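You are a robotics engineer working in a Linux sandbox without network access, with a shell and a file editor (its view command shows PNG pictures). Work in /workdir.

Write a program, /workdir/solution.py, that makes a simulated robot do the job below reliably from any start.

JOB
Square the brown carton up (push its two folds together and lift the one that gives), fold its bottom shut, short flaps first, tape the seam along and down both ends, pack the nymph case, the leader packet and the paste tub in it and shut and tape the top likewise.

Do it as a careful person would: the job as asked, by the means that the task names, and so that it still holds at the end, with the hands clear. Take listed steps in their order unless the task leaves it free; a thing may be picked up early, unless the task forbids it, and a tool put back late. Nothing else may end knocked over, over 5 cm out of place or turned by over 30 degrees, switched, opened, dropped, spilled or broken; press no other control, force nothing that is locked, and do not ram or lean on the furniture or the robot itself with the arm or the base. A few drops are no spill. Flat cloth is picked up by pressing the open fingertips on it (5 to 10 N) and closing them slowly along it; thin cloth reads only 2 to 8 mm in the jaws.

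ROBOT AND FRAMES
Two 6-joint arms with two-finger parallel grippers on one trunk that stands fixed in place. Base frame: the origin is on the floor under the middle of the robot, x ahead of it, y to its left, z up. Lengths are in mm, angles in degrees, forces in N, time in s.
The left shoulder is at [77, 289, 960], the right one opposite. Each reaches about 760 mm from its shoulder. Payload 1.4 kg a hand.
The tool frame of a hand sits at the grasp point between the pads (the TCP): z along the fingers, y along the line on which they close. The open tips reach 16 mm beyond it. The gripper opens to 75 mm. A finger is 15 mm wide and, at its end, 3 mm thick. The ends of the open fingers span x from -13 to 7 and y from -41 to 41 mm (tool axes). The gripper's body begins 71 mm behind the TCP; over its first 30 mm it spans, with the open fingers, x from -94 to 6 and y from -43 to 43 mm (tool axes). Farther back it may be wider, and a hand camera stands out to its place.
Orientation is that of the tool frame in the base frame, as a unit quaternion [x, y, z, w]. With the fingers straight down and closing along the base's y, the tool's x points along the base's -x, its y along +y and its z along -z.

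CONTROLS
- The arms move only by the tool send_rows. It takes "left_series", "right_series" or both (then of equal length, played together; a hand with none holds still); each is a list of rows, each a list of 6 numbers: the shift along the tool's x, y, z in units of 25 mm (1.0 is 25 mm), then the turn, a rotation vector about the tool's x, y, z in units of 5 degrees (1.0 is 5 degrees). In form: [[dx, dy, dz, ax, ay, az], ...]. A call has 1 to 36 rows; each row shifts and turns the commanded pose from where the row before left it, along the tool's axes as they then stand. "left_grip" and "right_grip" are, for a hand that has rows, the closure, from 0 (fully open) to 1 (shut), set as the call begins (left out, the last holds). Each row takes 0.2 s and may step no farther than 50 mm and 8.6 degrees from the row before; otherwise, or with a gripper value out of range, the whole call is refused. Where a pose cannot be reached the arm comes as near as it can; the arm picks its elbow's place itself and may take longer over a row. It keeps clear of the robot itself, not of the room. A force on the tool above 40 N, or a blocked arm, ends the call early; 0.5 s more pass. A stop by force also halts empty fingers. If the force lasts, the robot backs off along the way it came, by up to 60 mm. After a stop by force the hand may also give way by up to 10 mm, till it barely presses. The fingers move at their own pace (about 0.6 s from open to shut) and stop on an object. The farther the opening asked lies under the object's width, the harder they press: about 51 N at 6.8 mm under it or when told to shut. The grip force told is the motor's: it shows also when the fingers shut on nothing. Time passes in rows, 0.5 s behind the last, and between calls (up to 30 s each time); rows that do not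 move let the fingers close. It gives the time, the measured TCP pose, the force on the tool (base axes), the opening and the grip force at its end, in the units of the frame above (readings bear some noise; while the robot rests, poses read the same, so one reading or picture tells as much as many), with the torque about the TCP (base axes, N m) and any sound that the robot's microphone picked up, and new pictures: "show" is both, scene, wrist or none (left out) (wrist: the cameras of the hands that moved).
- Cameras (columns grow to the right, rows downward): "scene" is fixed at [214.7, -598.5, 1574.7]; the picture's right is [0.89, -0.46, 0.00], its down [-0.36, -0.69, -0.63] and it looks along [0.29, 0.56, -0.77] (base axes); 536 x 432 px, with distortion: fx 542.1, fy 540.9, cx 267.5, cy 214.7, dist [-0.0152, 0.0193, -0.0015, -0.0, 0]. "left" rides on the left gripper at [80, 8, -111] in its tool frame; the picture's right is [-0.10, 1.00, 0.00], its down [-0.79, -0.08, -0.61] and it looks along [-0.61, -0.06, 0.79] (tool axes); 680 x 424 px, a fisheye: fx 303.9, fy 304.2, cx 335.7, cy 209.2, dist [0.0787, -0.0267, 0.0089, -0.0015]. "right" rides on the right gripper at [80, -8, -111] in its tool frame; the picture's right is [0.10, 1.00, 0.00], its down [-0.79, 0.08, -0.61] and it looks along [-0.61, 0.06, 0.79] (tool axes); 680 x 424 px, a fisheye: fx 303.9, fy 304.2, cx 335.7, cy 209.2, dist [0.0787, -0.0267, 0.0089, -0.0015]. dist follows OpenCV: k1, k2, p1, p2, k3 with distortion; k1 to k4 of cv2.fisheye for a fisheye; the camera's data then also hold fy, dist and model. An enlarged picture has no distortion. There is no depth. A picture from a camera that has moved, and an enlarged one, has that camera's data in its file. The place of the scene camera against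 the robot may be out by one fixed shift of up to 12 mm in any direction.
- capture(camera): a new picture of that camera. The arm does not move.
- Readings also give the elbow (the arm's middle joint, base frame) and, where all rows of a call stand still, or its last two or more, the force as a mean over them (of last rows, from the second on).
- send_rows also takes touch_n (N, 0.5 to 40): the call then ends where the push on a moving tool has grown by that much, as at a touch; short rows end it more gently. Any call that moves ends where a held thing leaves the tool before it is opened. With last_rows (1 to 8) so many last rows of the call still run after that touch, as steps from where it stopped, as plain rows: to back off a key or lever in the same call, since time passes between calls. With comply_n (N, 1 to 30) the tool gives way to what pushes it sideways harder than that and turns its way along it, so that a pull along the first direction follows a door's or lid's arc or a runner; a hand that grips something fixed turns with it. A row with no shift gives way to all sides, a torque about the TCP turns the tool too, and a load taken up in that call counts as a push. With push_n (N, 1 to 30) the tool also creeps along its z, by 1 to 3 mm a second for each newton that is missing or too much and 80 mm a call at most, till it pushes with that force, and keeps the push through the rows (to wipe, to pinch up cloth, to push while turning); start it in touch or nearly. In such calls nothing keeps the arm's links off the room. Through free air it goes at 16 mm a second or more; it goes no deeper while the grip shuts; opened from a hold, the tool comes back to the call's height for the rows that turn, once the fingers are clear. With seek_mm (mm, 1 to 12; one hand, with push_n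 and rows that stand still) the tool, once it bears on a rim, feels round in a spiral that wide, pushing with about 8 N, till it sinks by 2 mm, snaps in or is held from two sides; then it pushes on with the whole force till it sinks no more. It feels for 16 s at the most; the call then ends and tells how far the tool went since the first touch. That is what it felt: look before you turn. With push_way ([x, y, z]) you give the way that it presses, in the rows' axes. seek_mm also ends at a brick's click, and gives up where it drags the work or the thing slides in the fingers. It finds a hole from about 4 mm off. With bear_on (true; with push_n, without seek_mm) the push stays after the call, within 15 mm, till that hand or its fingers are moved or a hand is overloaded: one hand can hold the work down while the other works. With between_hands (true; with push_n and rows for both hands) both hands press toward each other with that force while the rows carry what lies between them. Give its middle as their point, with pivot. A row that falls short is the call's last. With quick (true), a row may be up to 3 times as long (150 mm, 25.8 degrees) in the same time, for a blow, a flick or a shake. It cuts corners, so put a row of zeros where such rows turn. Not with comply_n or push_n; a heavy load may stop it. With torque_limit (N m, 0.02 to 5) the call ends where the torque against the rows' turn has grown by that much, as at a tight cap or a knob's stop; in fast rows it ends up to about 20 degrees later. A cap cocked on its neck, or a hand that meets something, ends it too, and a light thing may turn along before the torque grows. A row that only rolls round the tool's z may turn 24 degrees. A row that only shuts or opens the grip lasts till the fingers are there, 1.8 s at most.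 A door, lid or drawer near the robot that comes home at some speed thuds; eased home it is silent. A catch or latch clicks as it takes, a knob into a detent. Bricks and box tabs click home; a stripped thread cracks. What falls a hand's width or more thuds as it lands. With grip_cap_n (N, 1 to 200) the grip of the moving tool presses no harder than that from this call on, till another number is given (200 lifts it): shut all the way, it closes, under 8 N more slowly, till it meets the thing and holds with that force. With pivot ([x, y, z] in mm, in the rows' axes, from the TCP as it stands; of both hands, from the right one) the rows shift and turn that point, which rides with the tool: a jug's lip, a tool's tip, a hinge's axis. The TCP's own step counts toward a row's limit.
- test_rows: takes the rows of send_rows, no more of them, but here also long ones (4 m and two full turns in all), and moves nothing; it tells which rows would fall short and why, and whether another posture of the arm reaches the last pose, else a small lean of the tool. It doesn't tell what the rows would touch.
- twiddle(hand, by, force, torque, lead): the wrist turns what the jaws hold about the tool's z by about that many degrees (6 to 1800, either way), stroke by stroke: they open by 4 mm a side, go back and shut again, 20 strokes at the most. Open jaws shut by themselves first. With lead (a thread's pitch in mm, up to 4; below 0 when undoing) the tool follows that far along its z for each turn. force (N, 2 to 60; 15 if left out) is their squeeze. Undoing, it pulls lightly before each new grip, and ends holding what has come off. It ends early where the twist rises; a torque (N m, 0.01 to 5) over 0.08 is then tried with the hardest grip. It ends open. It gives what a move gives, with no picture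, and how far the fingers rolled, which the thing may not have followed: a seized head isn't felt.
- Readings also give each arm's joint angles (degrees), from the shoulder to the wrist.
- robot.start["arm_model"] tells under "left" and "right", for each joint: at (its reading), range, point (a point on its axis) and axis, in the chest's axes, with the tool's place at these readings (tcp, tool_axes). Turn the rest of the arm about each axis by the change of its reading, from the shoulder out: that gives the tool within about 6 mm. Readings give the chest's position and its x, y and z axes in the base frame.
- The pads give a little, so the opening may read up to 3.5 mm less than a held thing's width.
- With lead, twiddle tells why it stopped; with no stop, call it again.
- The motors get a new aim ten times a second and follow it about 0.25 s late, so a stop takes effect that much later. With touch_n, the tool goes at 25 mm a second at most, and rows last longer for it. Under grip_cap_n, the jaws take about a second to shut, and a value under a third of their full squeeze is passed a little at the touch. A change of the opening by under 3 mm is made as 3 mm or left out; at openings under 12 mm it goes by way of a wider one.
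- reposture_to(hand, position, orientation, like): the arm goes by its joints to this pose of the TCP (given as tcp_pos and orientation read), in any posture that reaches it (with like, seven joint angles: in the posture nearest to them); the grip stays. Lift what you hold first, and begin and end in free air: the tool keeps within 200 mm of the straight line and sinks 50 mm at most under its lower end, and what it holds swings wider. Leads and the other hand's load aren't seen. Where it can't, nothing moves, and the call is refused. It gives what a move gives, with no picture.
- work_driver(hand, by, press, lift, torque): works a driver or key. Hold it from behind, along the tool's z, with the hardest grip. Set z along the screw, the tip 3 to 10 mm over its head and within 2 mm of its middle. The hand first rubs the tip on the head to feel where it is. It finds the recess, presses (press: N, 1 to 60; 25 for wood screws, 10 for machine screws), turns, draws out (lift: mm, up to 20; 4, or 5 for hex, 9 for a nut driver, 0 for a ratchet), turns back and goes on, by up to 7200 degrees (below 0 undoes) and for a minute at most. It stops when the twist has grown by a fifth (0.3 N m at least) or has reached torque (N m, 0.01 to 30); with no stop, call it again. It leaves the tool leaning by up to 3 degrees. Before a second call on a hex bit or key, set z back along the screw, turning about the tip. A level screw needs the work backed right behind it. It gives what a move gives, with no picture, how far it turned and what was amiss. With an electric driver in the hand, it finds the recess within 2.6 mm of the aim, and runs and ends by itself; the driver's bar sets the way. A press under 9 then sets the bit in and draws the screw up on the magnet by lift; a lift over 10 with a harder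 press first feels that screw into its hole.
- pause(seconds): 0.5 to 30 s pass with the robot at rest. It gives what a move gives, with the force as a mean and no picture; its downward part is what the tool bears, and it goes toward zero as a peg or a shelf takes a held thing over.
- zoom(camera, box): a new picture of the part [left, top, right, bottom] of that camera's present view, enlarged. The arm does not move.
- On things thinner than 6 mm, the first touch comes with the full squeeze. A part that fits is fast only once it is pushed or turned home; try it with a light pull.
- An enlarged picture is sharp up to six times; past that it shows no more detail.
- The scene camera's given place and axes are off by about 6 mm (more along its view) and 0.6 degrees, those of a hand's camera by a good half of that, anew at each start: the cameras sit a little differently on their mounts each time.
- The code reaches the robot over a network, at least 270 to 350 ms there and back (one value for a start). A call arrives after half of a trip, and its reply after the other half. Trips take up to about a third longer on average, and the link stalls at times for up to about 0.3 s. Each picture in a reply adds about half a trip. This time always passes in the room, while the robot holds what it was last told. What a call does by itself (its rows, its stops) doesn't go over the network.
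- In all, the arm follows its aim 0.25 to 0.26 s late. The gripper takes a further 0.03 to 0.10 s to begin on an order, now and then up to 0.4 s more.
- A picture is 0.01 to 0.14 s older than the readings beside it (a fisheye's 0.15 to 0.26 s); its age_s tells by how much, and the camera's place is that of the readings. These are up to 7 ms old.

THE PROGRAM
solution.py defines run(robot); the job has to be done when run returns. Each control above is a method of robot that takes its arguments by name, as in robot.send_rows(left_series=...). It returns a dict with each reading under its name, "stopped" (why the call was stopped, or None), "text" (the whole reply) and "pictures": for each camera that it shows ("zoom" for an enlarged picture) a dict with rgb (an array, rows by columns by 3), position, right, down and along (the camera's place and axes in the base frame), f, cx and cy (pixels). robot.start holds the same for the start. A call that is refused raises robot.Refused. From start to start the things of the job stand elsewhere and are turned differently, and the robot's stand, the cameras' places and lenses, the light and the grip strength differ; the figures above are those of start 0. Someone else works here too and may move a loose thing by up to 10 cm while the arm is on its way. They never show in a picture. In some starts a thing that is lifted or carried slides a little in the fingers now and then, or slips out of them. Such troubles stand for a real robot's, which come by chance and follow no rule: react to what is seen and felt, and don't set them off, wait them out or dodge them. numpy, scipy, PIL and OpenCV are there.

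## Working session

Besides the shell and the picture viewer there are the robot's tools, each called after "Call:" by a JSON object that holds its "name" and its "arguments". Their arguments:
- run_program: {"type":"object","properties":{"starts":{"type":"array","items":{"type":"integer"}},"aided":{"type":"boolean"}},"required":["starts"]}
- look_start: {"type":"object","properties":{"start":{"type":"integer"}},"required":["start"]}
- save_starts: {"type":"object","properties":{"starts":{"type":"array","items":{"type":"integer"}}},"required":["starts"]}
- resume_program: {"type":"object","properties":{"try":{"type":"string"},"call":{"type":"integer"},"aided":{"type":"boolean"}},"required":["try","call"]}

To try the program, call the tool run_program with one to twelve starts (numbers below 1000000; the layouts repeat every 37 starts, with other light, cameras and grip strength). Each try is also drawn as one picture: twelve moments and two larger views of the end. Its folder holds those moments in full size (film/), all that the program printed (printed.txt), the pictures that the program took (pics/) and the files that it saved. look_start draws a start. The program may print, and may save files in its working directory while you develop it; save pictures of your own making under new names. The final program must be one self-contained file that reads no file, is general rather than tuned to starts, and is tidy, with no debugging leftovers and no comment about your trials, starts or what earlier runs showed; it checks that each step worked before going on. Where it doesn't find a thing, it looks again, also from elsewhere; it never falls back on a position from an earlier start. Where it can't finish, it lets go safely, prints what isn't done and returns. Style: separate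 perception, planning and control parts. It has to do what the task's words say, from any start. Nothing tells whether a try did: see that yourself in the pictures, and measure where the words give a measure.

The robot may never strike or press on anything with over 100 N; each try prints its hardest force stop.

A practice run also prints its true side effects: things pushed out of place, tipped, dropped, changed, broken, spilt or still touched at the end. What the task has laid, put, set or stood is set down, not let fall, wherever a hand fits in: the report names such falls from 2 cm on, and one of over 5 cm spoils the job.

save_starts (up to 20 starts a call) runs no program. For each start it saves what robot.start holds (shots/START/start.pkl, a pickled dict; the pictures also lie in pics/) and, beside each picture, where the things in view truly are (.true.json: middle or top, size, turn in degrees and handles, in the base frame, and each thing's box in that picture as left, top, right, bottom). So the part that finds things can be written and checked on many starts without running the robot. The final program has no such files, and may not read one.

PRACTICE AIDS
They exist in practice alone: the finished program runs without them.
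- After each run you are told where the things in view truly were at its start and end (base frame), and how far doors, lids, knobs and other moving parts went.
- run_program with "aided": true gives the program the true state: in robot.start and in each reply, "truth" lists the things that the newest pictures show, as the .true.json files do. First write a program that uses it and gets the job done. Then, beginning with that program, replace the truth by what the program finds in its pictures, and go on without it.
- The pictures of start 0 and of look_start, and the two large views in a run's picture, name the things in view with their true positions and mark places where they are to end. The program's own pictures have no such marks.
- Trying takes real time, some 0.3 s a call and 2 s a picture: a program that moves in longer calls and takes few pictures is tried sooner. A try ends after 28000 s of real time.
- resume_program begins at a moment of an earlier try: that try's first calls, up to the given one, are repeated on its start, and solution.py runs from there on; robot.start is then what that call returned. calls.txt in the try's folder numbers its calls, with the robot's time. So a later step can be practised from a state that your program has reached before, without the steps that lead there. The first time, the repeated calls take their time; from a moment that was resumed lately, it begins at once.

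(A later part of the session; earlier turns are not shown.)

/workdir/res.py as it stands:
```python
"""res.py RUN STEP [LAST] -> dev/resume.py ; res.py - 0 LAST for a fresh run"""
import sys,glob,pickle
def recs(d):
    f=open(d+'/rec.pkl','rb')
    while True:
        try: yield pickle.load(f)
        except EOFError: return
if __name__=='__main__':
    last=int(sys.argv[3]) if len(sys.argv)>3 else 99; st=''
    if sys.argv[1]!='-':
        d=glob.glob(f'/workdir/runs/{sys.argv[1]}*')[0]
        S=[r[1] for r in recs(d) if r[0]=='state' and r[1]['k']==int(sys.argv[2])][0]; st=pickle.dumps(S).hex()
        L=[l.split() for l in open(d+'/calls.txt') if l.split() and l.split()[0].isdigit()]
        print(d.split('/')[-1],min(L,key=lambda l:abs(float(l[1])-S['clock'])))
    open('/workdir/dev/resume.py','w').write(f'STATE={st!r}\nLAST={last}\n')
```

```bash
cd /workdir; ls; ls dev; wc -l dev/*.py; cat b.sh mk.sh
```

```text
__pycache__
an1.py
an2.py
an3.py
b.sh
clear.py
dev
dry.py
hs.py
k1.py
k10.py
k11.py
k12.py
k13.py
k14.py
k15.py
k16.py
k2.py
k3.py
k4.py
k5.py
k6.py
k7.py
k8.py
k9.py
kin_test.py
kin_test2.py
layouts.py
lg.sh
mk.sh
montage.py
old
ortho.py
pics
res.py
runs
shots
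sl.sh
solution.py
start0
tab.py
tab2.py
view
base.py
geo.py
job.py
log.py
main.py
mot.py
plan.py
resume.py
rig.py
sq.py
stub.py
things.py
x.py
   69 dev/base.py
  166 dev/geo.py
  579 dev/job.py
   79 dev/log.py
   19 dev/main.py
   55 dev/mot.py
  261 dev/plan.py
    2 dev/resume.py
  125 dev/rig.py
   29 dev/sq.py
   17 dev/stub.py
   23 dev/things.py
   15 dev/x.py
 1439 total
#!/bin/bash
cd /workdir; python3 res.py "$@" && ./mk.sh geo things log ${EYES:-stub} plan rig job resume main
#!/bin/bash
cd /workdir; for f in "$@"; do cat dev/$f.py; echo; done > solution.py; python3 -m py_compile solution.py
```

```bash
cd /workdir; cat dev/geo.py dev/things.py
```

```text
import math

import cv2
import numpy as np
from scipy.optimize import least_squares
from scipy.spatial.transform import Rotation

# ---------------------------------------------------------------- geometry
# Poses are 4 x 4 matrices; lengths are in mm and angles in degrees.

X, Y, Z = np.eye(3)
HANDS = ('left', 'right')
SIDE = {'left': 1.0, 'right': -1.0}


def vec(*a):
    return np.array(a, float)


def unit(v):
    return np.asarray(v, float) / np.linalg.norm(v)


def sin(deg):
    return math.sin(math.radians(deg))


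def cos(deg):
    return math.cos(math.radians(deg))


def wrap(deg, period=360.0):
    return (deg + period / 2) % period - period / 2


def heading(v):
    return math.degrees(math.atan2(v[1], v[0]))


def from_rotvec(v):
    return Rotation.from_rotvec(np.radians(v)).as_matrix()


def rotvec(R):
    return np.degrees(Rotation.from_matrix(R[:3, :3]).as_rotvec())


def rot(axis, deg):
    return from_rotvec(unit(axis) * deg)


def frame(z, x):
    """The orientation with this z axis whose x axis lies nearest to the given one."""
    z = unit(z)
    x = unit(x - z * (x @ z))
    return np.column_stack([x, np.cross(z, x), z])


def pose(p=(0, 0, 0), R=np.eye(3)):
    T = np.eye(4)
    T[:3, :3], T[:3, 3] = R, p
    return T


def pos(T):
    return T[:3, 3].copy()


def inv(T):
    return pose(-T[:3, :3].T @ T[:3, 3], T[:3, :3].T)


def apply(T, points):
    return np.asarray(points, float) @ T[:3, :3].T + T[:3, 3]


def shifted(T, v):
    return pose(pos(T) + v, T[:3, :3])


def placed(x, y, z, yaw):
    return pose((x, y, z), rot(Z, yaw))


def blend(A, B, t):
    turn = rotvec(A[:3, :3].T @ B[:3, :3])
    return pose(pos(A) + t * (pos(B) - pos(A)), A[:3, :3] @ from_rotvec(t * turn))


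def gap(A, B):
    """Distance and angle between two poses."""
    return np.linalg.norm(pos(A) - pos(B)), np.linalg.norm(rotvec(A[:3, :3].T @ B[:3, :3]))


DOWN = frame(-Z, -X)
TIP = 16.0


def tip_at(p, R):
    """The tool pose that puts the fingertips at p."""
    return pose(p - TIP * R[:, 2], R)


def tip_of(T):
    return apply(T, (0, 0, TIP))


# ---------------------------------------------------------------- arm model

LIMITS = np.array([[-148, 173], [-88, 118], [2, 175], [-88, 88], [2, 178], [-118, 118]], float)
STIFFNESS = vec(300, 250, 250, 13, 13, 7)        # N m per radian
UPPER_ARM, FOREARM = 264.0, math.hypot(245, 60)
WRIST = vec(-44.0, 0, -166.3)                    # in the tool frame


def shoulder(hand):
    return vec(60, 300 * SIDE[hand], 960)


def joints(hand, T):
    """Joint angles for a tool pose, and the margin to the limits (below 0: out of reach)."""
    s = SIDE[hand]
    w = apply(T, WRIST) - shoulder(hand)
    azimuth = heading(w)
    R = rot(Z, -azimuth) @ T[:3, :3]
    yaw = math.degrees(math.asin(np.clip(R[1, 2], -1, 1)))
    pitch = wrap(math.degrees(math.atan2(-R[2, 2], R[0, 2])) - 90) + 90
    r = math.hypot(w[0], w[1]) - 20 - 74 * cos(pitch)
    h = w[2] + 74 * sin(pitch)
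    d, a, b = math.hypot(r, h), UPPER_ARM, FOREARM
    elbow = math.acos(np.clip((a * a + b * b - d * d) / (2 * a * b), -1, 1))
    lift = math.atan2(h, r) + math.acos(np.clip((a * a + d * d - b * b) / (2 * a * d), -1, 1))
    q2 = 90 - math.degrees(lift)
    q3 = 180 - math.degrees(elbow - math.atan2(60, 245))
    roll = heading((rot(Y, pitch) @ rot(Z, yaw) @ frame(X, -Z)).T @ R[:, 0])
    q = vec(-s * azimuth, q2, q3, pitch - q2 - q3 + 90, 90 + s * yaw, -s * roll)
    return q, min(np.min(q - LIMITS[:, 0]), np.min(LIMITS[:, 1] - q), a + b - d)


def forward(hand, q):
    """Tool pose for these joint angles, and the joints' centres from shoulder to wrist."""
    s = SIDE[hand]
    R = rot(Z, -s * q[0])
    points = [shoulder(hand) + R @ vec(20, 0, 0)]
    for angle, link in ((q[1], (0, 0, 264)), (q[2] - 90, (245, 0, 60)), (q[3], (74, 0, 0))):
        R = R @ rot(Y, angle)
        points.append(points[-1] + R @ vec(*link))
    R = R @ rot(Z, s * (q[4] - 90)) @ rot(X, -s * q[5]) @ frame(X, -Z)
    return pose(points[-1] - R @ WRIST, R), points


def loaded(hand, T, pushes):
    """The command with which the soft arm stands at T while it exerts these (force, point) pairs."""
    q, _ = joints(hand, T)
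    here = forward(hand, q)[0]
    torque = np.zeros(6)
    for i in range(6):
        moved = forward(hand, q + 0.01 * np.eye(6)[i])[0]
        for force, at in pushes:
            point = apply(inv(T), at)
            torque[i] += (apply(moved, point) - apply(here, point)) @ force / 1000 / math.radians(0.01)
    return forward(hand, q + np.degrees(torque / STIFFNESS))[0] @ inv(here) @ T


def pressing(hand, T, force, at=None):
    return loaded(hand, T, [(force, tip_of(T) if at is None else at)])
# ---------------------------------------------------------------- the things of the job

TABLE = 730.0

# The carton's frame lies in the middle of its walls: x along the seam, z to the end being worked on.
HALF_LONG, HALF_SHORT, BOARD, FLAP = 100.0, 70.0, 3.5, 70.0
SHORT_HINGE, LONG_HINGE = 42.0, 46.0
SHUT_FACE = LONG_HINGE + BOARD
ON_FLAPS, ON_BOTTOM = TABLE + LONG_HINGE + FLAP, TABLE + 48
# The flat carton's frame lies under its middle: the bottom flaps point along -x, the folds lie on y.
FOLD = HALF_LONG + HALF_SHORT
FLAT_SIZE = (2 * (LONG_HINGE + FLAP), 2 * FOLD, 11.0)

# The gun's frame lies in its roller: x from the handle to the roller, z along the roller's axis.
ROLLER, ROLLER_HALF = 12.0, 25.0
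GUN_LEVEL = TABLE + 29
GUN_MIDDLE = vec(-141.5, 50.5, 0)
TAPE_ROLL = vec(-107.5, 60, 0)
GUN_WEIGHT = 5.0

CASE, PACKET, TUB = 'nymph case', 'leader packet', 'paste tub'
SIZE = {CASE: (96.0, 56.0, 26.0), PACKET: (80.0, 52.0, 28.0), TUB: (45.0, 45.0, 32.0)}
```

```bash
cd /workdir; cat dev/plan.py dev/rig.py
```

```text
# ---------------------------------------------------------------- planning: poses of the hands

def up(T, height):
    return shifted(T, Z * height)


def backed(T, distance):
    return T @ pose((0, 0, -distance))


def leaning(toward_x, toward_y, camera=180.0):
    """Fingers that point down and lean toward x and y; the camera rides at this heading."""
    return from_rotvec(vec(toward_y, -toward_x, 0)) @ rot(Z, camera - 180) @ DOWN


def margin(hand, *poses):
    return min(joints(hand, T)[1] for T in poses)


def reachable(hand, T, wanted=6.0):
    """The pose leant about its fingertips, away from the shoulder, as far as the arm needs."""
    axis = np.cross(tip_of(T) - shoulder(hand), Z)
    best = T
    for lean in range(3, 40, 3):
        if margin(hand, best) >= wanted:
            break
        leant = tip_at(tip_of(T), rot(axis, lean) @ T[:3, :3])
        best = max(best, leant, key=lambda P: margin(hand, P))
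    return best


def by_joints(hand, A, B):
    """A path on which the joints turn evenly and the tool does not dip below both ends."""
    a, b = joints(hand, A)[0], joints(hand, B)[0]
    path = [forward(hand, a + t * (b - a))[0] for t in np.linspace(0, 1, 9)[1:-1]]
    low = min(A[2, 3], B[2, 3])
    return [up(T, max(0.0, low - T[2, 3])) for T in path] + [B]


def watching(hand, target, bearing=None, slant=47.0, distance=385.0):
    """The pose that shows the target above the fingers, seen along this bearing and slant."""
    bearing = -SIDE[hand] * 62 if bearing is None else bearing
    sight = rot(Z, bearing) @ vec(sin(slant), 0, -cos(slant))
    R = rot(Z, bearing) @ leaning(slant - 22, 0)
    return reachable(hand, pose(target - distance * sight - R @ vec(80, 8 * SIDE[hand], -111), R), 4)


def surveying(hand, x, y, bearing):
    return pose((x, SIDE[hand] * y, TABLE + 305), rot(Z, -SIDE[hand] * bearing) @ leaning(10, 0))


OVERVIEW = ((330, 490, 70), (280, 170, 25))
SECOND_OVERVIEW = ((300, 400, 0), (400, 300, 80), (250, 120, -20))


def parked(hand):
    return surveying(hand, 280, 380, 0)


def work_spot(edge, back):
    """Where the carton is shut: well on the table, clear of what stands behind, in reach of both arms.

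    The seam runs to the right of the right forearm, so that the tape gun passes it.
    """
    x = max(edge + 73, min(405, back - 210), 348)
    y = np.interp(x, (348, 448), (55, 22))
    return vec(x, y, heading(vec(x, y, 0) - shoulder('right')) - 11)


# the flat carton

def slide_pose(hand, F, at, force=0.0):
    """Fingertips on the flat carton, at this point of it."""
    tip = apply(F, np.r_[at, 8])
    T = tip_at(tip, rot(Z, heading(tip - shoulder(hand))) @ leaning(30, 0))
    T = reachable(hand, T, 15)
    return pressing(hand, T, -force * Z)


def fold_pose(hand, F, y, z):
    """Shut fingertips beside a fold of the flat carton."""
    return F @ tip_at(vec(0, y, z), leaning(0, -35 * SIDE[hand]))


def wall_pose(F, hinge, angle, radius, force=0.0):
    """The right fingertips behind the wall that rises about this hinge."""
    along, normal = vec(0, -cos(angle), sin(angle)), vec(0, sin(angle), cos(angle))
    T = F @ tip_at(hinge + radius * along - 4 * normal, leaning(0, 35))
    return pressing('right', T, force * F[:3, :3] @ normal)


def lying_tube(F):
    """The carton's frame once it is squared up where it lay flat."""
    return F @ pose((0, HALF_SHORT, HALF_SHORT + 2), np.column_stack([Y, -Z, -X]))


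def upper_flap_grasp(bend):
    """The right hand's pinch on the lying tube's upper flap, which is bent up by so much."""
    hinge = pose((0, -68, LONG_HINGE))
    grasp = pose((-30, -68, 84), frame(vec(1, 0, -1), vec(-1, 0, -1)))
    return hinge @ pose(R=rot(X, bend)) @ inv(hinge) @ grasp


def truing_pose(C, x, lift=0.0):
    """The left fingertips behind the far end wall of the standing tube."""
    return reachable('left', C @ tip_at(vec(x, 45, 20 + lift), leaning(0, -55, 90)))


# the flaps

def splay_pose(hand, C, y, z):
    """Fingertips inside a long flap."""
    R = rot(Y, -10 if hand == 'left' else -20) @ rot(X, -25 * SIDE[hand]) @ DOWN
    return reachable(hand, C @ tip_at(vec(-40, SIDE[hand] * y, z), R))


def short_pose(hand, C, angle, force=0.0, lift=0.0):
    """Fingertips on the outside of a short flap that is folded by this angle."""
    deep = np.clip((angle - 80) / 50, 0, 1)
    R = leaning(5 * deep - 10, 3 * deep - 25, 90) if hand == 'left' else leaning(45 - 20 * deep, 0)
    out = SIDE[hand] * X
    along, normal = Z * cos(angle) - out * sin(angle), out * cos(angle) + Z * sin(angle)
    tip = out * HALF_LONG + Z * (SHORT_HINGE + lift) + 43 * along + 8.5 * normal
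    T = reachable(hand, C @ tip_at(tip, R), 8)
    return pressing(hand, T, -force * C[:3, :3] @ normal)


def ramp(C, side, slope, y, z, x, roll):
    """The right fingers' sloping backs laid across the carton, with their tips on this side."""
    back = unit(vec(0, -side, math.tan(math.radians(slope))))
    R = rot(back, roll) @ frame(back, Z) @ frame(vec(-cos(39), 0, -sin(39)), -Z).T
    return C @ pose(vec(x, side * y, z) - R @ vec(-10, 0, TIP), R)


def long_pose(C, side, angle, force=0.0, lift=0.0, inward=0.0):
    """The right fingers' backs on the free edge of a long flap; the one on side -1 goes first."""
    y = HALF_SHORT - FLAP * sin(angle) + BOARD * cos(angle)
    z = LONG_HINGE + FLAP * cos(angle) + BOARD * sin(angle)
    x, level, least = (0, (50, 88), 60) if side < 0 else (30, (20, 50), 38)
    slope = float(np.interp(angle, level, (28, 0)))
    reach = max(least, y + 24)
    T = ramp(C, side, slope, reach - inward, z + lift - (reach - y) * math.tan(math.radians(slope)), x, 35 * side)
    slant = float(np.interp(angle, (25, 55), (18, 0)))
    push = -force * C[:3, :3] @ vec(0, side * sin(slant), cos(slant))
    return pressing('right', T, push, apply(C, (x, side * y, z)))


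def hold_pose(C, z, reach, force=0.0):
    """The right fingers across the far half of the seam, on both long flaps."""
    T = ramp(C, 1, 7, reach, z, 50, 20)
    return pressing('right', T, -force * Z, apply(C, (50, 0, SHUT_FACE)))


def steady_pose(C, lift=0.0, force=0.0):
    """The right fingertips on the shut carton beside the seam, with the camera on the seam."""
    T = ramp(C, 1, 16, -42, SHUT_FACE + lift, -20, 10)
    return pressing('right', T, -force * Z)


# turning the carton over

def clamp_pose(hand, C, end, angle, force=0.0, clear=0.0):
    """Fingertips on a long wall while the carton is tipped over its far edge, which ends at end."""
    edge = blend(C @ pose((103, 0, TABLE - ON_FLAPS)), end, min(1, angle / 60))
    lift = np.interp(angle, (0, 30, 50, 65, 72, 90), (0, 0, 15, 15, 0, -6))
    tip = Z * lift + rot(Y, angle) @ vec(-186, SIDE[hand] * (74.5 + clear), 136)
    pitch = 0.8 * (np.clip(angle, 30, 70) - 50) - (10 if hand == 'left' else 25)
    T = reachable(hand, edge @ tip_at(tip, rot(Y, pitch) @ rot(X, -38 * SIDE[hand]) @ DOWN))
    return pressing(hand, T, -SIDE[hand] * force * edge[:3, 1])


def righting(lying, C, t):
    """The carton's pose on its way from lying on an end wall to standing at C."""
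    tilt, yaw = 90 * (1 - t), heading(lying[:3, 1]) - 90
    p = pos(lying) + t * (pos(C) - pos(lying))
    p[2] = TABLE + 103.5 * sin(tilt) + 50 * cos(tilt) + 22
    return pose(p, rot(Z, yaw + t * (heading(C[:3, 0]) - yaw)) @ rot(Y, -tilt))


def side_flap_grasp(lying, C):
    """The left hand's pinch on the side flap of the lying carton, as steep as the arm's reach allows."""
    def grasp(lean):
        return pose((20 + max(0, 18 - lean), 72, 94), rot(Y, lean) @ DOWN)

    def ease(lean):
        ends = lying @ backed(grasp(lean), 52), righting(lying, C, 1) @ backed(grasp(lean), 35)
        return min(margin('left', *ends), 8) + 0.1 * lean

    return grasp(max(range(-12, 31, 3), key=ease))


# the tape gun

CARRY_GRASP = pose((-200, 33.5, -3), leaning(10, 0))
TAPING_GRASP = pose((-195, 33.5, -3), leaning(5, 0) @ rot(Z, 180))


def gun_ready(edge):
    """How the gun must lie for the left hand to take it with the camera toward the roller."""
    return placed(max(445, edge + 125), 420, GUN_LEVEL, -62) @ pose(-GUN_MIDDLE)


def gun_pose(C, roller, pitch):
    """The gun with its roller at this point of the carton and its handle raised by pitch ahead of it."""
    back, side = vec(-cos(pitch), 0, -sin(pitch)), vec(-sin(pitch), 0, cos(pitch))
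    return C @ pose(roller, np.column_stack([back, side, np.cross(back, side)]))


def taping_pose(C, roller, pitch, push=(0, 0)):
    """The left hand's command for that, bearing the gun and pushing along the carton's x and z."""
    U = gun_pose(C, roller, pitch)
    loads = [(GUN_WEIGHT * Z, apply(U, (-130, 48, 0))), (C[:3, :3] @ vec(push[0], 0, push[1]), pos(U))]
    return loaded('left', U @ TAPING_GRASP, loads)


# the contents

# name: (grasp point off the middle, y of the fingers in the carton, side of the camera, z of the foot)
STOWAGE = {CASE: (27, 35, 1, -44), PACKET: (6, -34, -1, -17), TUB: (0, 43, 1, -17)}
GRIP_DEPTH = 16.0
GRASP_REACH = 470.0


def item_grasps(name, offset):
    """Upright grasps across an item, in its frame."""
    tip = vec(-offset, 0, SIZE[name][2] / 2 - GRIP_DEPTH)
    return [pose(R=rot(Z, a)) @ tip_at(tip, DOWN) for a in range(0, 360, 15 if name == TUB else 180)]


def item_grasp(name, A, offset):
    """The grasp that suits the right arm best, or None if the item is out of its reach."""
    def ease(T):
        return min(margin('right', T, up(T, 60)), 25) - 0.02 * abs(joints('right', T)[0][5])

    best = max((A @ T for T in item_grasps(name, offset)), key=ease)
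    return best if margin('right', best, up(best, 60)) > 3 else None


def drag_pose(name, A, lift=0.0, force=0.0):
    """The right fingertips on top of an item."""
    tip = pos(A) + Z * (SIZE[name][2] / 2 + lift)
    T = reachable('right', tip_at(tip, rot(Z, heading(tip - shoulder('right'))) @ leaning(35, 0)), 12)
    return pressing('right', T, -force * Z)


def stowing_pose(name, C, z):
    """The right hand over an item's place in the carton, with its fingertips at height z."""
    _, y, camera, _ = STOWAGE[name]
    y *= np.interp(z, (60, 150), (1, 0.6))
    return reachable('right', C @ tip_at(vec(0, y, z), leaning(0, 0, 90 * camera)), 3)


def footprint(T, size):
    """Points that cover a thing's outline on the table."""
    grid = [np.linspace(-s / 2, s / 2, int(s / 20) + 2) for s in size[:2]]
    return apply(T, [(x, y, 0) for x in grid[0] for y in grid[1]])[:, :2]


def distance(a, b):
    return float(np.sqrt(((a[:, None] - b[None]) ** 2).sum(2).min()))

# ---------------------------------------------------------------- control: moving the arms

class Rig:
    """Moves the arms along paths of absolute poses, trimmed for the sag of the soft joints."""

    def __init__(self, robot):
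        self.robot = robot
        self.last = robot.start
        self.sent = {h: self.pose(h) for h in HANDS}
        self.trim = {h: np.eye(4) for h in HANDS}
        self.heard = ''

    def pose(self, hand):
        R = Rotation.from_quat(self.last[hand + '_orientation']).as_matrix()
        return pose(self.last[hand + '_tcp_pos'], R)

    def width(self, hand):
        return self.last[hand + '_gripper_width']

    def trimmed(self, hand, T):
        return pose(pos(T) + pos(self.trim[hand]), self.trim[hand][:3, :3] @ T[:3, :3])

    def aim(self, hand):
        """The pose last asked of the hand."""
        T, trim = self.sent[hand], self.trim[hand]
        return pose(pos(T) - pos(trim), trim[:3, :3].T @ T[:3, :3])

    def note(self, reply):
        self.last = reply
        self.heard += str(reply.get('heard', ''))

    def listen(self):
        """The sounds since the last time."""
        heard, self.heard = self.heard, ''
        return heard

    def view(self, hand):
        reply = self.robot.capture(camera=hand)
        self.seen(hand, reply)  #DEV
        return View(reply['pictures'][hand], self.pose(hand), hand, self.width(hand))

    def wait(self, seconds):
        self.note(self.robot.pause(seconds=seconds))

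    def send(self, paths, grips=None, **options):
        """Plays one row for each commanded pose; returns why it stopped, if it did."""
        args = {h + '_grip': float(g) for h, g in (grips or {}).items()}
        for hand, path in paths.items():
            steps = [inv(A) @ B for A, B in zip([self.sent[hand]] + path, path)]
            args[hand + '_series'] = [np.r_[pos(S) / 25, rotvec(S) / 5].tolist() for S in steps]
        lag = {h: pos(self.pose(h)) - pos(self.sent[h]) for h in paths}
        self.note(self.robot.send_rows(**args, **options))
        stopped = self.last['stopped'] or next((k for k in self.last if 'out of reach' in k), None)
        for hand, path in paths.items():
            if 'is now the measured one' in (stopped or ''):
                self.sent[hand] = self.pose(hand)
            elif stopped:
                path = [self.sent[hand]] + path
                fine = [blend(A, B, t) for A, B in zip(path, path[1:]) for t in np.linspace(0, 1, 11)]
                here = shifted(self.pose(hand), -lag[hand])
                self.sent[hand] = min(fine, key=lambda T: np.hypot(*gap(T, here)))
            else:
                self.sent[hand] = path[-1]
        trace(self, paths)  #DEV
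        return stopped

    def follow(self, paths, grips=None, step=35.0, turn=8.0, **options):
        """Moves the hands together through their lists of poses."""
        paths = {h: [self.trimmed(h, T) for T in path] for h, path in paths.items()}
        rows = {h: [] for h in paths}
        before = {h: self.sent[h] for h in paths}
        for k in range(max(map(len, paths.values()))):
            goal = {h: path[min(k, len(path) - 1)] for h, path in paths.items()}
            gaps = [gap(before[h], goal[h]) for h in paths]
            n = max(1, math.ceil(max(max(d / step, a / turn) for d, a in gaps)))
            for h in paths:
                rows[h] += [blend(before[h], goal[h], (i + 1) / n) for i in range(n)]
            before = goal
        for i in range(0, len(next(iter(rows.values()))), 36):
            stopped = self.send({h: r[i:i + 36] for h, r in rows.items()}, grips, **options)
            if stopped:
                return stopped
        return None

    def move(self, goals, grips=None, **options):
        return self.follow({h: [T] for h, T in goals.items()}, grips, **options)

    def travel(self, goals, grips=None, **options):
        """Moves through free air by the joints, so that none of them runs into its limit."""
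        paths = {h: by_joints(h, self.aim(h), reachable(h, T, 4)) for h, T in goals.items()}
        return self.follow(paths, grips, **options)

    def go(self, hand, *path, grip=None, **options):
        return self.follow({hand: list(path)}, None if grip is None else {hand: grip}, **options)

    def nudge(self, hand, v, **options):
        return self.go(hand, shifted(self.aim(hand), v), **options)

    def lift(self, hand, height, **options):
        return self.go(hand, reachable(hand, up(self.aim(hand), height), 4), **options)

    def settle(self, goals, within=2.0, tries=2, **options):
        """Goes to poses in free air and trims the commands till the readings agree."""
        if any(np.hypot(*gap(self.aim(h), T)) > 0.5 for h, T in goals.items()):
            if self.move(goals, **options):
                return False
        for _ in range(tries):
            off = {h: T for h, T in goals.items() if np.hypot(*gap(self.pose(h), T)) > within}
            if not off:
                break
            for h in off:
                here, sent = self.pose(h), self.sent[h]
                lead = pose(np.clip(pos(sent) - pos(here), -30, 30), sent[:3, :3] @ here[:3, :3].T)
                self.trim[h] = blend(self.trim[h], lead, 0.9)
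            self.move(off)
        return True

    def touch(self, hand, v, newtons=3.0):
        """Moves by v at most, till the hand meets something."""
        return bool(self.nudge(hand, v, step=10, touch_n=newtons))

    def grip(self, hand, closure, newtons=200):
        self.send({hand: [self.sent[hand]]}, {hand: closure}, grip_cap_n=newtons)
        return self.width(hand)
```

```bash
cd /workdir; sed -n 1,300p dev/job.py
```

```text
# ---------------------------------------------------------------- control: the steps of the job

OPEN, SHUT = {h: 0.0 for h in HANDS}, {h: 1.0 for h in HANDS}


class Stuck(Exception):
    """A step could not be done."""


def closure(width):
    return float(np.clip(1 - width / 75, 0, 1))


class Bench:
    """Knows where things are and looks again when they are needed."""

    def __init__(self, rig):
        self.rig = rig
        self.ground = self.flat = self.gun = self.carton = self.spot = None
        self.items = {}

    def overview(self, stations):
        views = []
        for station in stations:
            self.rig.travel({h: surveying(h, *station) for h in HANDS}, OPEN)
            views += [self.rig.view(h) for h in HANDS]
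        return views

    def watch(self, target, hands=HANDS, **how):
        self.rig.travel({h: watching(h, target, **how) for h in hands}, {h: 0.0 for h in hands})
        return [self.rig.view(h) for h in hands]

    def survey(self):
        views = []
        for stations in (OVERVIEW, SECOND_OVERVIEW):
            views += self.overview(stations)
            self.flat, self.gun = find_flat(views), find_gun(views)
            self.items = {name: find_item(views, name) for name in SIZE}
            if all(T is not None for T in (self.flat, self.gun, *self.items.values())):
                break
        else:
            raise Stuck('the carton, the gun or an item is not to be seen')
        loose = [footprint(self.flat, FLAT_SIZE), self.gun_footprint()]
        self.ground = Ground(views, loose + [footprint(A, SIZE[n]) for n, A in self.items.items()])
        self.spot = work_spot(self.ground.edge, self.ground.back)

    def gun_footprint(self):
        return footprint(self.gun @ pose(GUN_MIDDLE), (310, 125))

    def see(self, what, find, target, hands=HANDS):
        """Looks at a place, then from elsewhere, then over the whole table, till find gives a result."""
        for look in (lambda: self.watch(target, hands), lambda: self.watch(target, hands, slant=35, distance=330),
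                     lambda: self.overview(OVERVIEW)):
            found = find(look())
            if found is not None:
                return found
        raise Stuck(f'the {what} is not to be seen')

    def see_flat(self):
        self.flat = self.see('flat carton', find_flat, pos(self.flat))
        return self.flat

    def see_gun(self):
        self.gun = self.see('tape gun', find_gun, apply(self.gun, GUN_MIDDLE), ('left',))
        return self.gun

    def see_item(self, name):
        self.items[name] = self.see(name, lambda views: find_item(views, name), pos(self.items[name]), ('right',))
        return self.items[name]

    def see_carton(self, **expected):
        guess = self.carton._replace(**expected)
        self.carton = self.see('carton', lambda views: fit_carton(views, guess), pos(guess.pose) + 30 * Z)
        return self.carton

    def room(self, points, beside=()):
        """How far these points lie from the table's edge and from all that stands on it but the things named."""
        others = [footprint(A, SIZE[n]) for n, A in self.items.items() if n not in beside]
        if self.flat is not None and 'carton' not in beside:
            others.append(footprint(self.flat, FLAT_SIZE))
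        if self.carton is not None:
            others.append(footprint(self.carton.pose, (220, 160)))
        return min([self.ground.room(points)] + [distance(points, other) for other in others])


class Items:
    """Handles the three items with the right hand."""

    def __init__(self, rig, bench):
        self.rig, self.bench = rig, bench

    def drag_nearer(self, name):
        """Draws an item that is too far to grasp toward the arm, with the fingertips on its top."""
        rig, A = self.rig, self.bench.items[name]
        outline, inward = footprint(A, SIZE[name]), heading(shoulder('right') - pos(A))
        options = []
        for turn in range(-75, 76, 15):
            room = 30.0
            for length in range(20, 260, 20):
                v = rot(Z, inward + turn) @ X * length
                room = min(room, self.bench.room(outline + v[:2], [name]) + max(0, 40 - length) / 2)
                near = np.linalg.norm((pos(A) + v - shoulder('right'))[:2]) < GRASP_REACH
                options.append((min(room, 15) * 10 + 100 * near - 0.2 * length - 0.3 * abs(turn)
                                - np.linalg.norm((pos(A) + v - shoulder('right'))[:2]) * (not near) / 2, tuple(v)))
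                if near:
                    break
        v = vec(*max(options)[1])
        log('drag', name, I(pos(A)), I(v), round(max(options)[0]))  #DEV
        rig.travel({'right': drag_pose(name, A, 60)}, {'right': 1})
        rig.settle({'right': drag_pose(name, A, 15)}, tries=1)
        rig.go('right', drag_pose(name, A, 0, 6), step=8)
        path = [drag_pose(name, shifted(A, t * v), 0, 6) for t in np.linspace(0, 1, 5)]
        rig.go('right', *path, step=10)
        rig.go('right', drag_pose(name, shifted(A, v), 5), drag_pose(name, shifted(A, v), 90), step=20)
        self.bench.items[name] = shifted(A, v)

    def pick(self, name, offset=0.0):
        """Takes an item; returns the hand's pose in the item's frame."""
        rig, bench, width = self.rig, self.bench, SIZE[name][1]
        A = bench.see_item(name)
        for _ in range(8):
            G = item_grasp(name, A, offset)
            if G is None:
                self.drag_nearer(name)
                A = bench.see_item(name)
                continue
            rig.travel({'right': up(G, 60)}, {'right': 0})
            rig.settle({'right': up(G, 45)}, tries=1)
            seen = find_item([rig.view('right')], name, A)
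            if seen is None:
                rig.lift('right', 80)
                A = bench.see_item(name)
                continue
            moved, A = gap(A, seen), seen
            bench.items[name] = A
            if moved[0] > 20 or moved[1] > 15 or item_grasp(name, A, offset) is None:
                continue
            G = A @ min(item_grasps(name, offset), key=lambda T: gap(A @ T, G)[1])
            rig.settle({'right': up(G, 22)}, tries=1)
            if not rig.go('right', G, step=10) and abs(rig.grip('right', 1, 25) - width) < 6:
                rig.go('right', up(G, 45), step=15)
                if abs(rig.width('right') - width) < 6:
                    return inv(A) @ G
            rig.grip('right', 0)
            rig.lift('right', 70)
            A = bench.see_item(name)
        raise Stuck(f'the {name} could not be picked up')

    def holding(self, name):
        return abs(self.rig.width('right') - SIZE[name][1]) < 6

    def in_the_way(self, name, zone):
        return distance(footprint(self.bench.items[name], SIZE[name]), zone) < 15

    def free_place(self, name, zone, grasp):
        A, best = self.bench.items[name], (-np.inf, None)
        for x in np.arange(self.bench.ground.edge + 40, 620, 20):
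            for y in np.arange(-520, -100, 20):
                away = vec(x, y, 0) - shoulder('right') * vec(1, 1, 0)
                if not 200 < np.linalg.norm(away) < GRASP_REACH:
                    continue
                for yaw in (heading(away), heading(away) + 75, heading(away) - 75):
                    B = placed(x, y, A[2, 3], yaw + heading(A[:3, 0]) - heading((A @ grasp)[:3, 0]) + 180)
                    outline = footprint(B, SIZE[name])
                    room = min(self.bench.room(outline, [name]), distance(outline, zone), 40)
                    score = room - 0.03 * gap(A, B)[0] - 0.02 * gap(A, B)[1]
                    if score > best[0] and margin('right', B @ grasp, up(B @ grasp, 60)) > 5:
                        best = score, B
        return best[1]

    def clear(self, zone):
        """Sets aside the items that lie where the carton will be handled."""
        rig, items = self.rig, self.bench.items
        for _ in range(8):
            names = [n for n in items if self.in_the_way(n, zone)]
            if not names:
                return
            name = min(names, key=lambda n: np.linalg.norm(pos(items[n]) - shoulder('right')))
            grasp = self.pick(name)
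            B = self.free_place(name, zone, grasp)
            log('aside', name, show(items[name]), show(B))  #DEV
            rig.travel({'right': up(B @ grasp, 45)}, step=25)
            if self.holding(name):
                rig.settle({'right': up(B @ grasp, 15)}, tries=1)
                rig.go('right', up(B @ grasp, -3), step=8)
                items[name] = B
            rig.grip('right', 0)
            rig.lift('right', 90)
            self.bench.see_item(name)
        raise Stuck('the items could not be set aside')

    def stow(self, name):
        """Lays an item on the carton's middle strip, which the short flaps leave free."""
        rig, bench = self.rig, self.bench
        offset, _, _, foot = STOWAGE[name]
        for _ in range(3):
            C = bench.carton.pose
            rig.travel({'left': parked('left')})
            self.pick(name, offset)
            over = stowing_pose(name, C, 150)
            via = reachable('right', tip_at(vec(C[0, 3] - 20, C[1, 3] - 190, tip_of(over)[2]), rig.aim('right')[:3, :3]))
            rig.travel({'right': via}, step=25)
            rig.travel({'right': over}, step=25)
            rig.settle({'right': over}, tries=1)
            if not self.holding(name):
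                continue
            rig.go('right', stowing_pose(name, C, 100), step=15)
            rig.settle({'right': stowing_pose(name, C, 45)}, step=15)
            rig.touch('right', Z * (foot + SIZE[name][2] - GRIP_DEPTH - 50), 4)
            rig.grip('right', closure(SIZE[name][1] + 10))
            rig.go('right', *[stowing_pose(name, C, z) for z in (60, 100, 150)], step=20)
            del bench.items[name]
            bench.see_carton()
            return
        raise Stuck(f'the {name} could not be packed')


class Gun:
    """Handles the tape gun with the left hand."""

    def __init__(self, rig, bench):
        self.rig, self.bench = rig, bench
        self.home = None
        self.in_hand = False
        self.free_trim = np.eye(4)
        self.bias = np.zeros(4)

    def take(self, grasp):
        rig, bench = self.rig, self.bench
        for _ in range(4):
            U = bench.see_gun()
            rig.travel({'left': up(U @ grasp, 90)}, {'left': 0})
            rig.settle({'left': up(U @ grasp, 60)}, tries=1)
            seen = find_gun([rig.view('left')], U)
            if seen is not None and gap(seen, U)[0] < 30:
                bench.gun = U = seen
                rig.settle({'left': up(U @ grasp, 40)}, tries=1)
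                self.free_trim = rig.trim['left']
                if not rig.go('left', U @ grasp, step=15) and 17 < rig.grip('left', 1) < 27:
                    self.in_hand = True
                    return U
                rig.grip('left', 0)
            rig.lift('left', 90)
        raise Stuck('the tape gun could not be picked up')

    def release(self, U, grasp):
        rig = self.rig
        rig.trim['left'] = self.free_trim
        rig.go('left', up(U @ grasp, -2), step=10)
        rig.grip('left', 0.2)
        self.in_hand, self.bench.gun = False, U
        rig.go('left', up(U @ grasp, 50), reachable('left', up(U @ grasp, 110)))

    def bearing(self, U, grasp):
        return loaded('left', U @ grasp, [(GUN_WEIGHT * Z, apply(U, (-130, 48, 0)))])

    def lay(self, goal):
        """Moves the lying gun to another place on the table."""
        for _ in range(3):
            U = self.take(CARRY_GRASP)
            if self.home is None:
                self.home = U
            middle = pose(GUN_MIDDLE)
            path = [up(blend(U @ middle, goal @ middle, t), 12) @ inv(middle) for t in np.linspace(0, 1, 6)]
            self.rig.go('left', *[self.bearing(P, CARRY_GRASP) for P in path], step=20, turn=5)
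            self.release(goal, CARRY_GRASP)
            off = gap(self.bench.see_gun() @ middle, goal @ middle)
            if off[0] < 25 and off[1] < 12:
                return
        raise Stuck('the tape gun could not be laid in place')

    def roller(self, C):
        """Where the readings put the roller on the carton, and the gun's pitch."""
        U = inv(C) @ self.rig.pose('left') @ inv(TAPING_GRASP)
        return np.r_[pos(U), heading((-U[0, 0], -U[2, 0]))]

    def to(self, C, x, z, pitch, push=(0, 0), step=8.0, pressed=None, gain=0.6):
        """Moves the roller in the seam's plane; what it misses across the push is made up next time."""
        goal = vec(x, 0, z, pitch)
        aim = goal + self.bias
        if self.rig.go('left', taping_pose(C, aim[:3], aim[3], push), step=step, turn=4):
            raise Stuck('the tape gun was stopped')
        free = vec(pressed != 'wall', 1, pressed != 'top', 1)
        self.bias = np.clip(self.bias + gain * free * (goal - self.roller(C)), -25, 25)

    def sighted(self, C):
        """The carton's frame, shifted so that the readings give the roller's place as it is seen."""
        view = self.rig.view('right')
        carton = fit_carton([view], self.bench.carton, steady=True)
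        if carton is None:
            return C
        self.bench.carton = carton
        read = self.rig.pose('left') @ inv(TAPING_GRASP)
        seen = find_roller(view, carton, apply(inv(C), pos(read)))
        return C if seen is None else shifted(carton.pose, pos(read) - apply(carton.pose, seen))

    def tape(self):
        """Lays one strip up the near end, along the seam and down the far end, and cuts it."""
        rig, C = self.rig, self.bench.carton.pose
        wall, top = HALF_LONG + BOARD + ROLLER, SHUT_FACE + ROLLER
```

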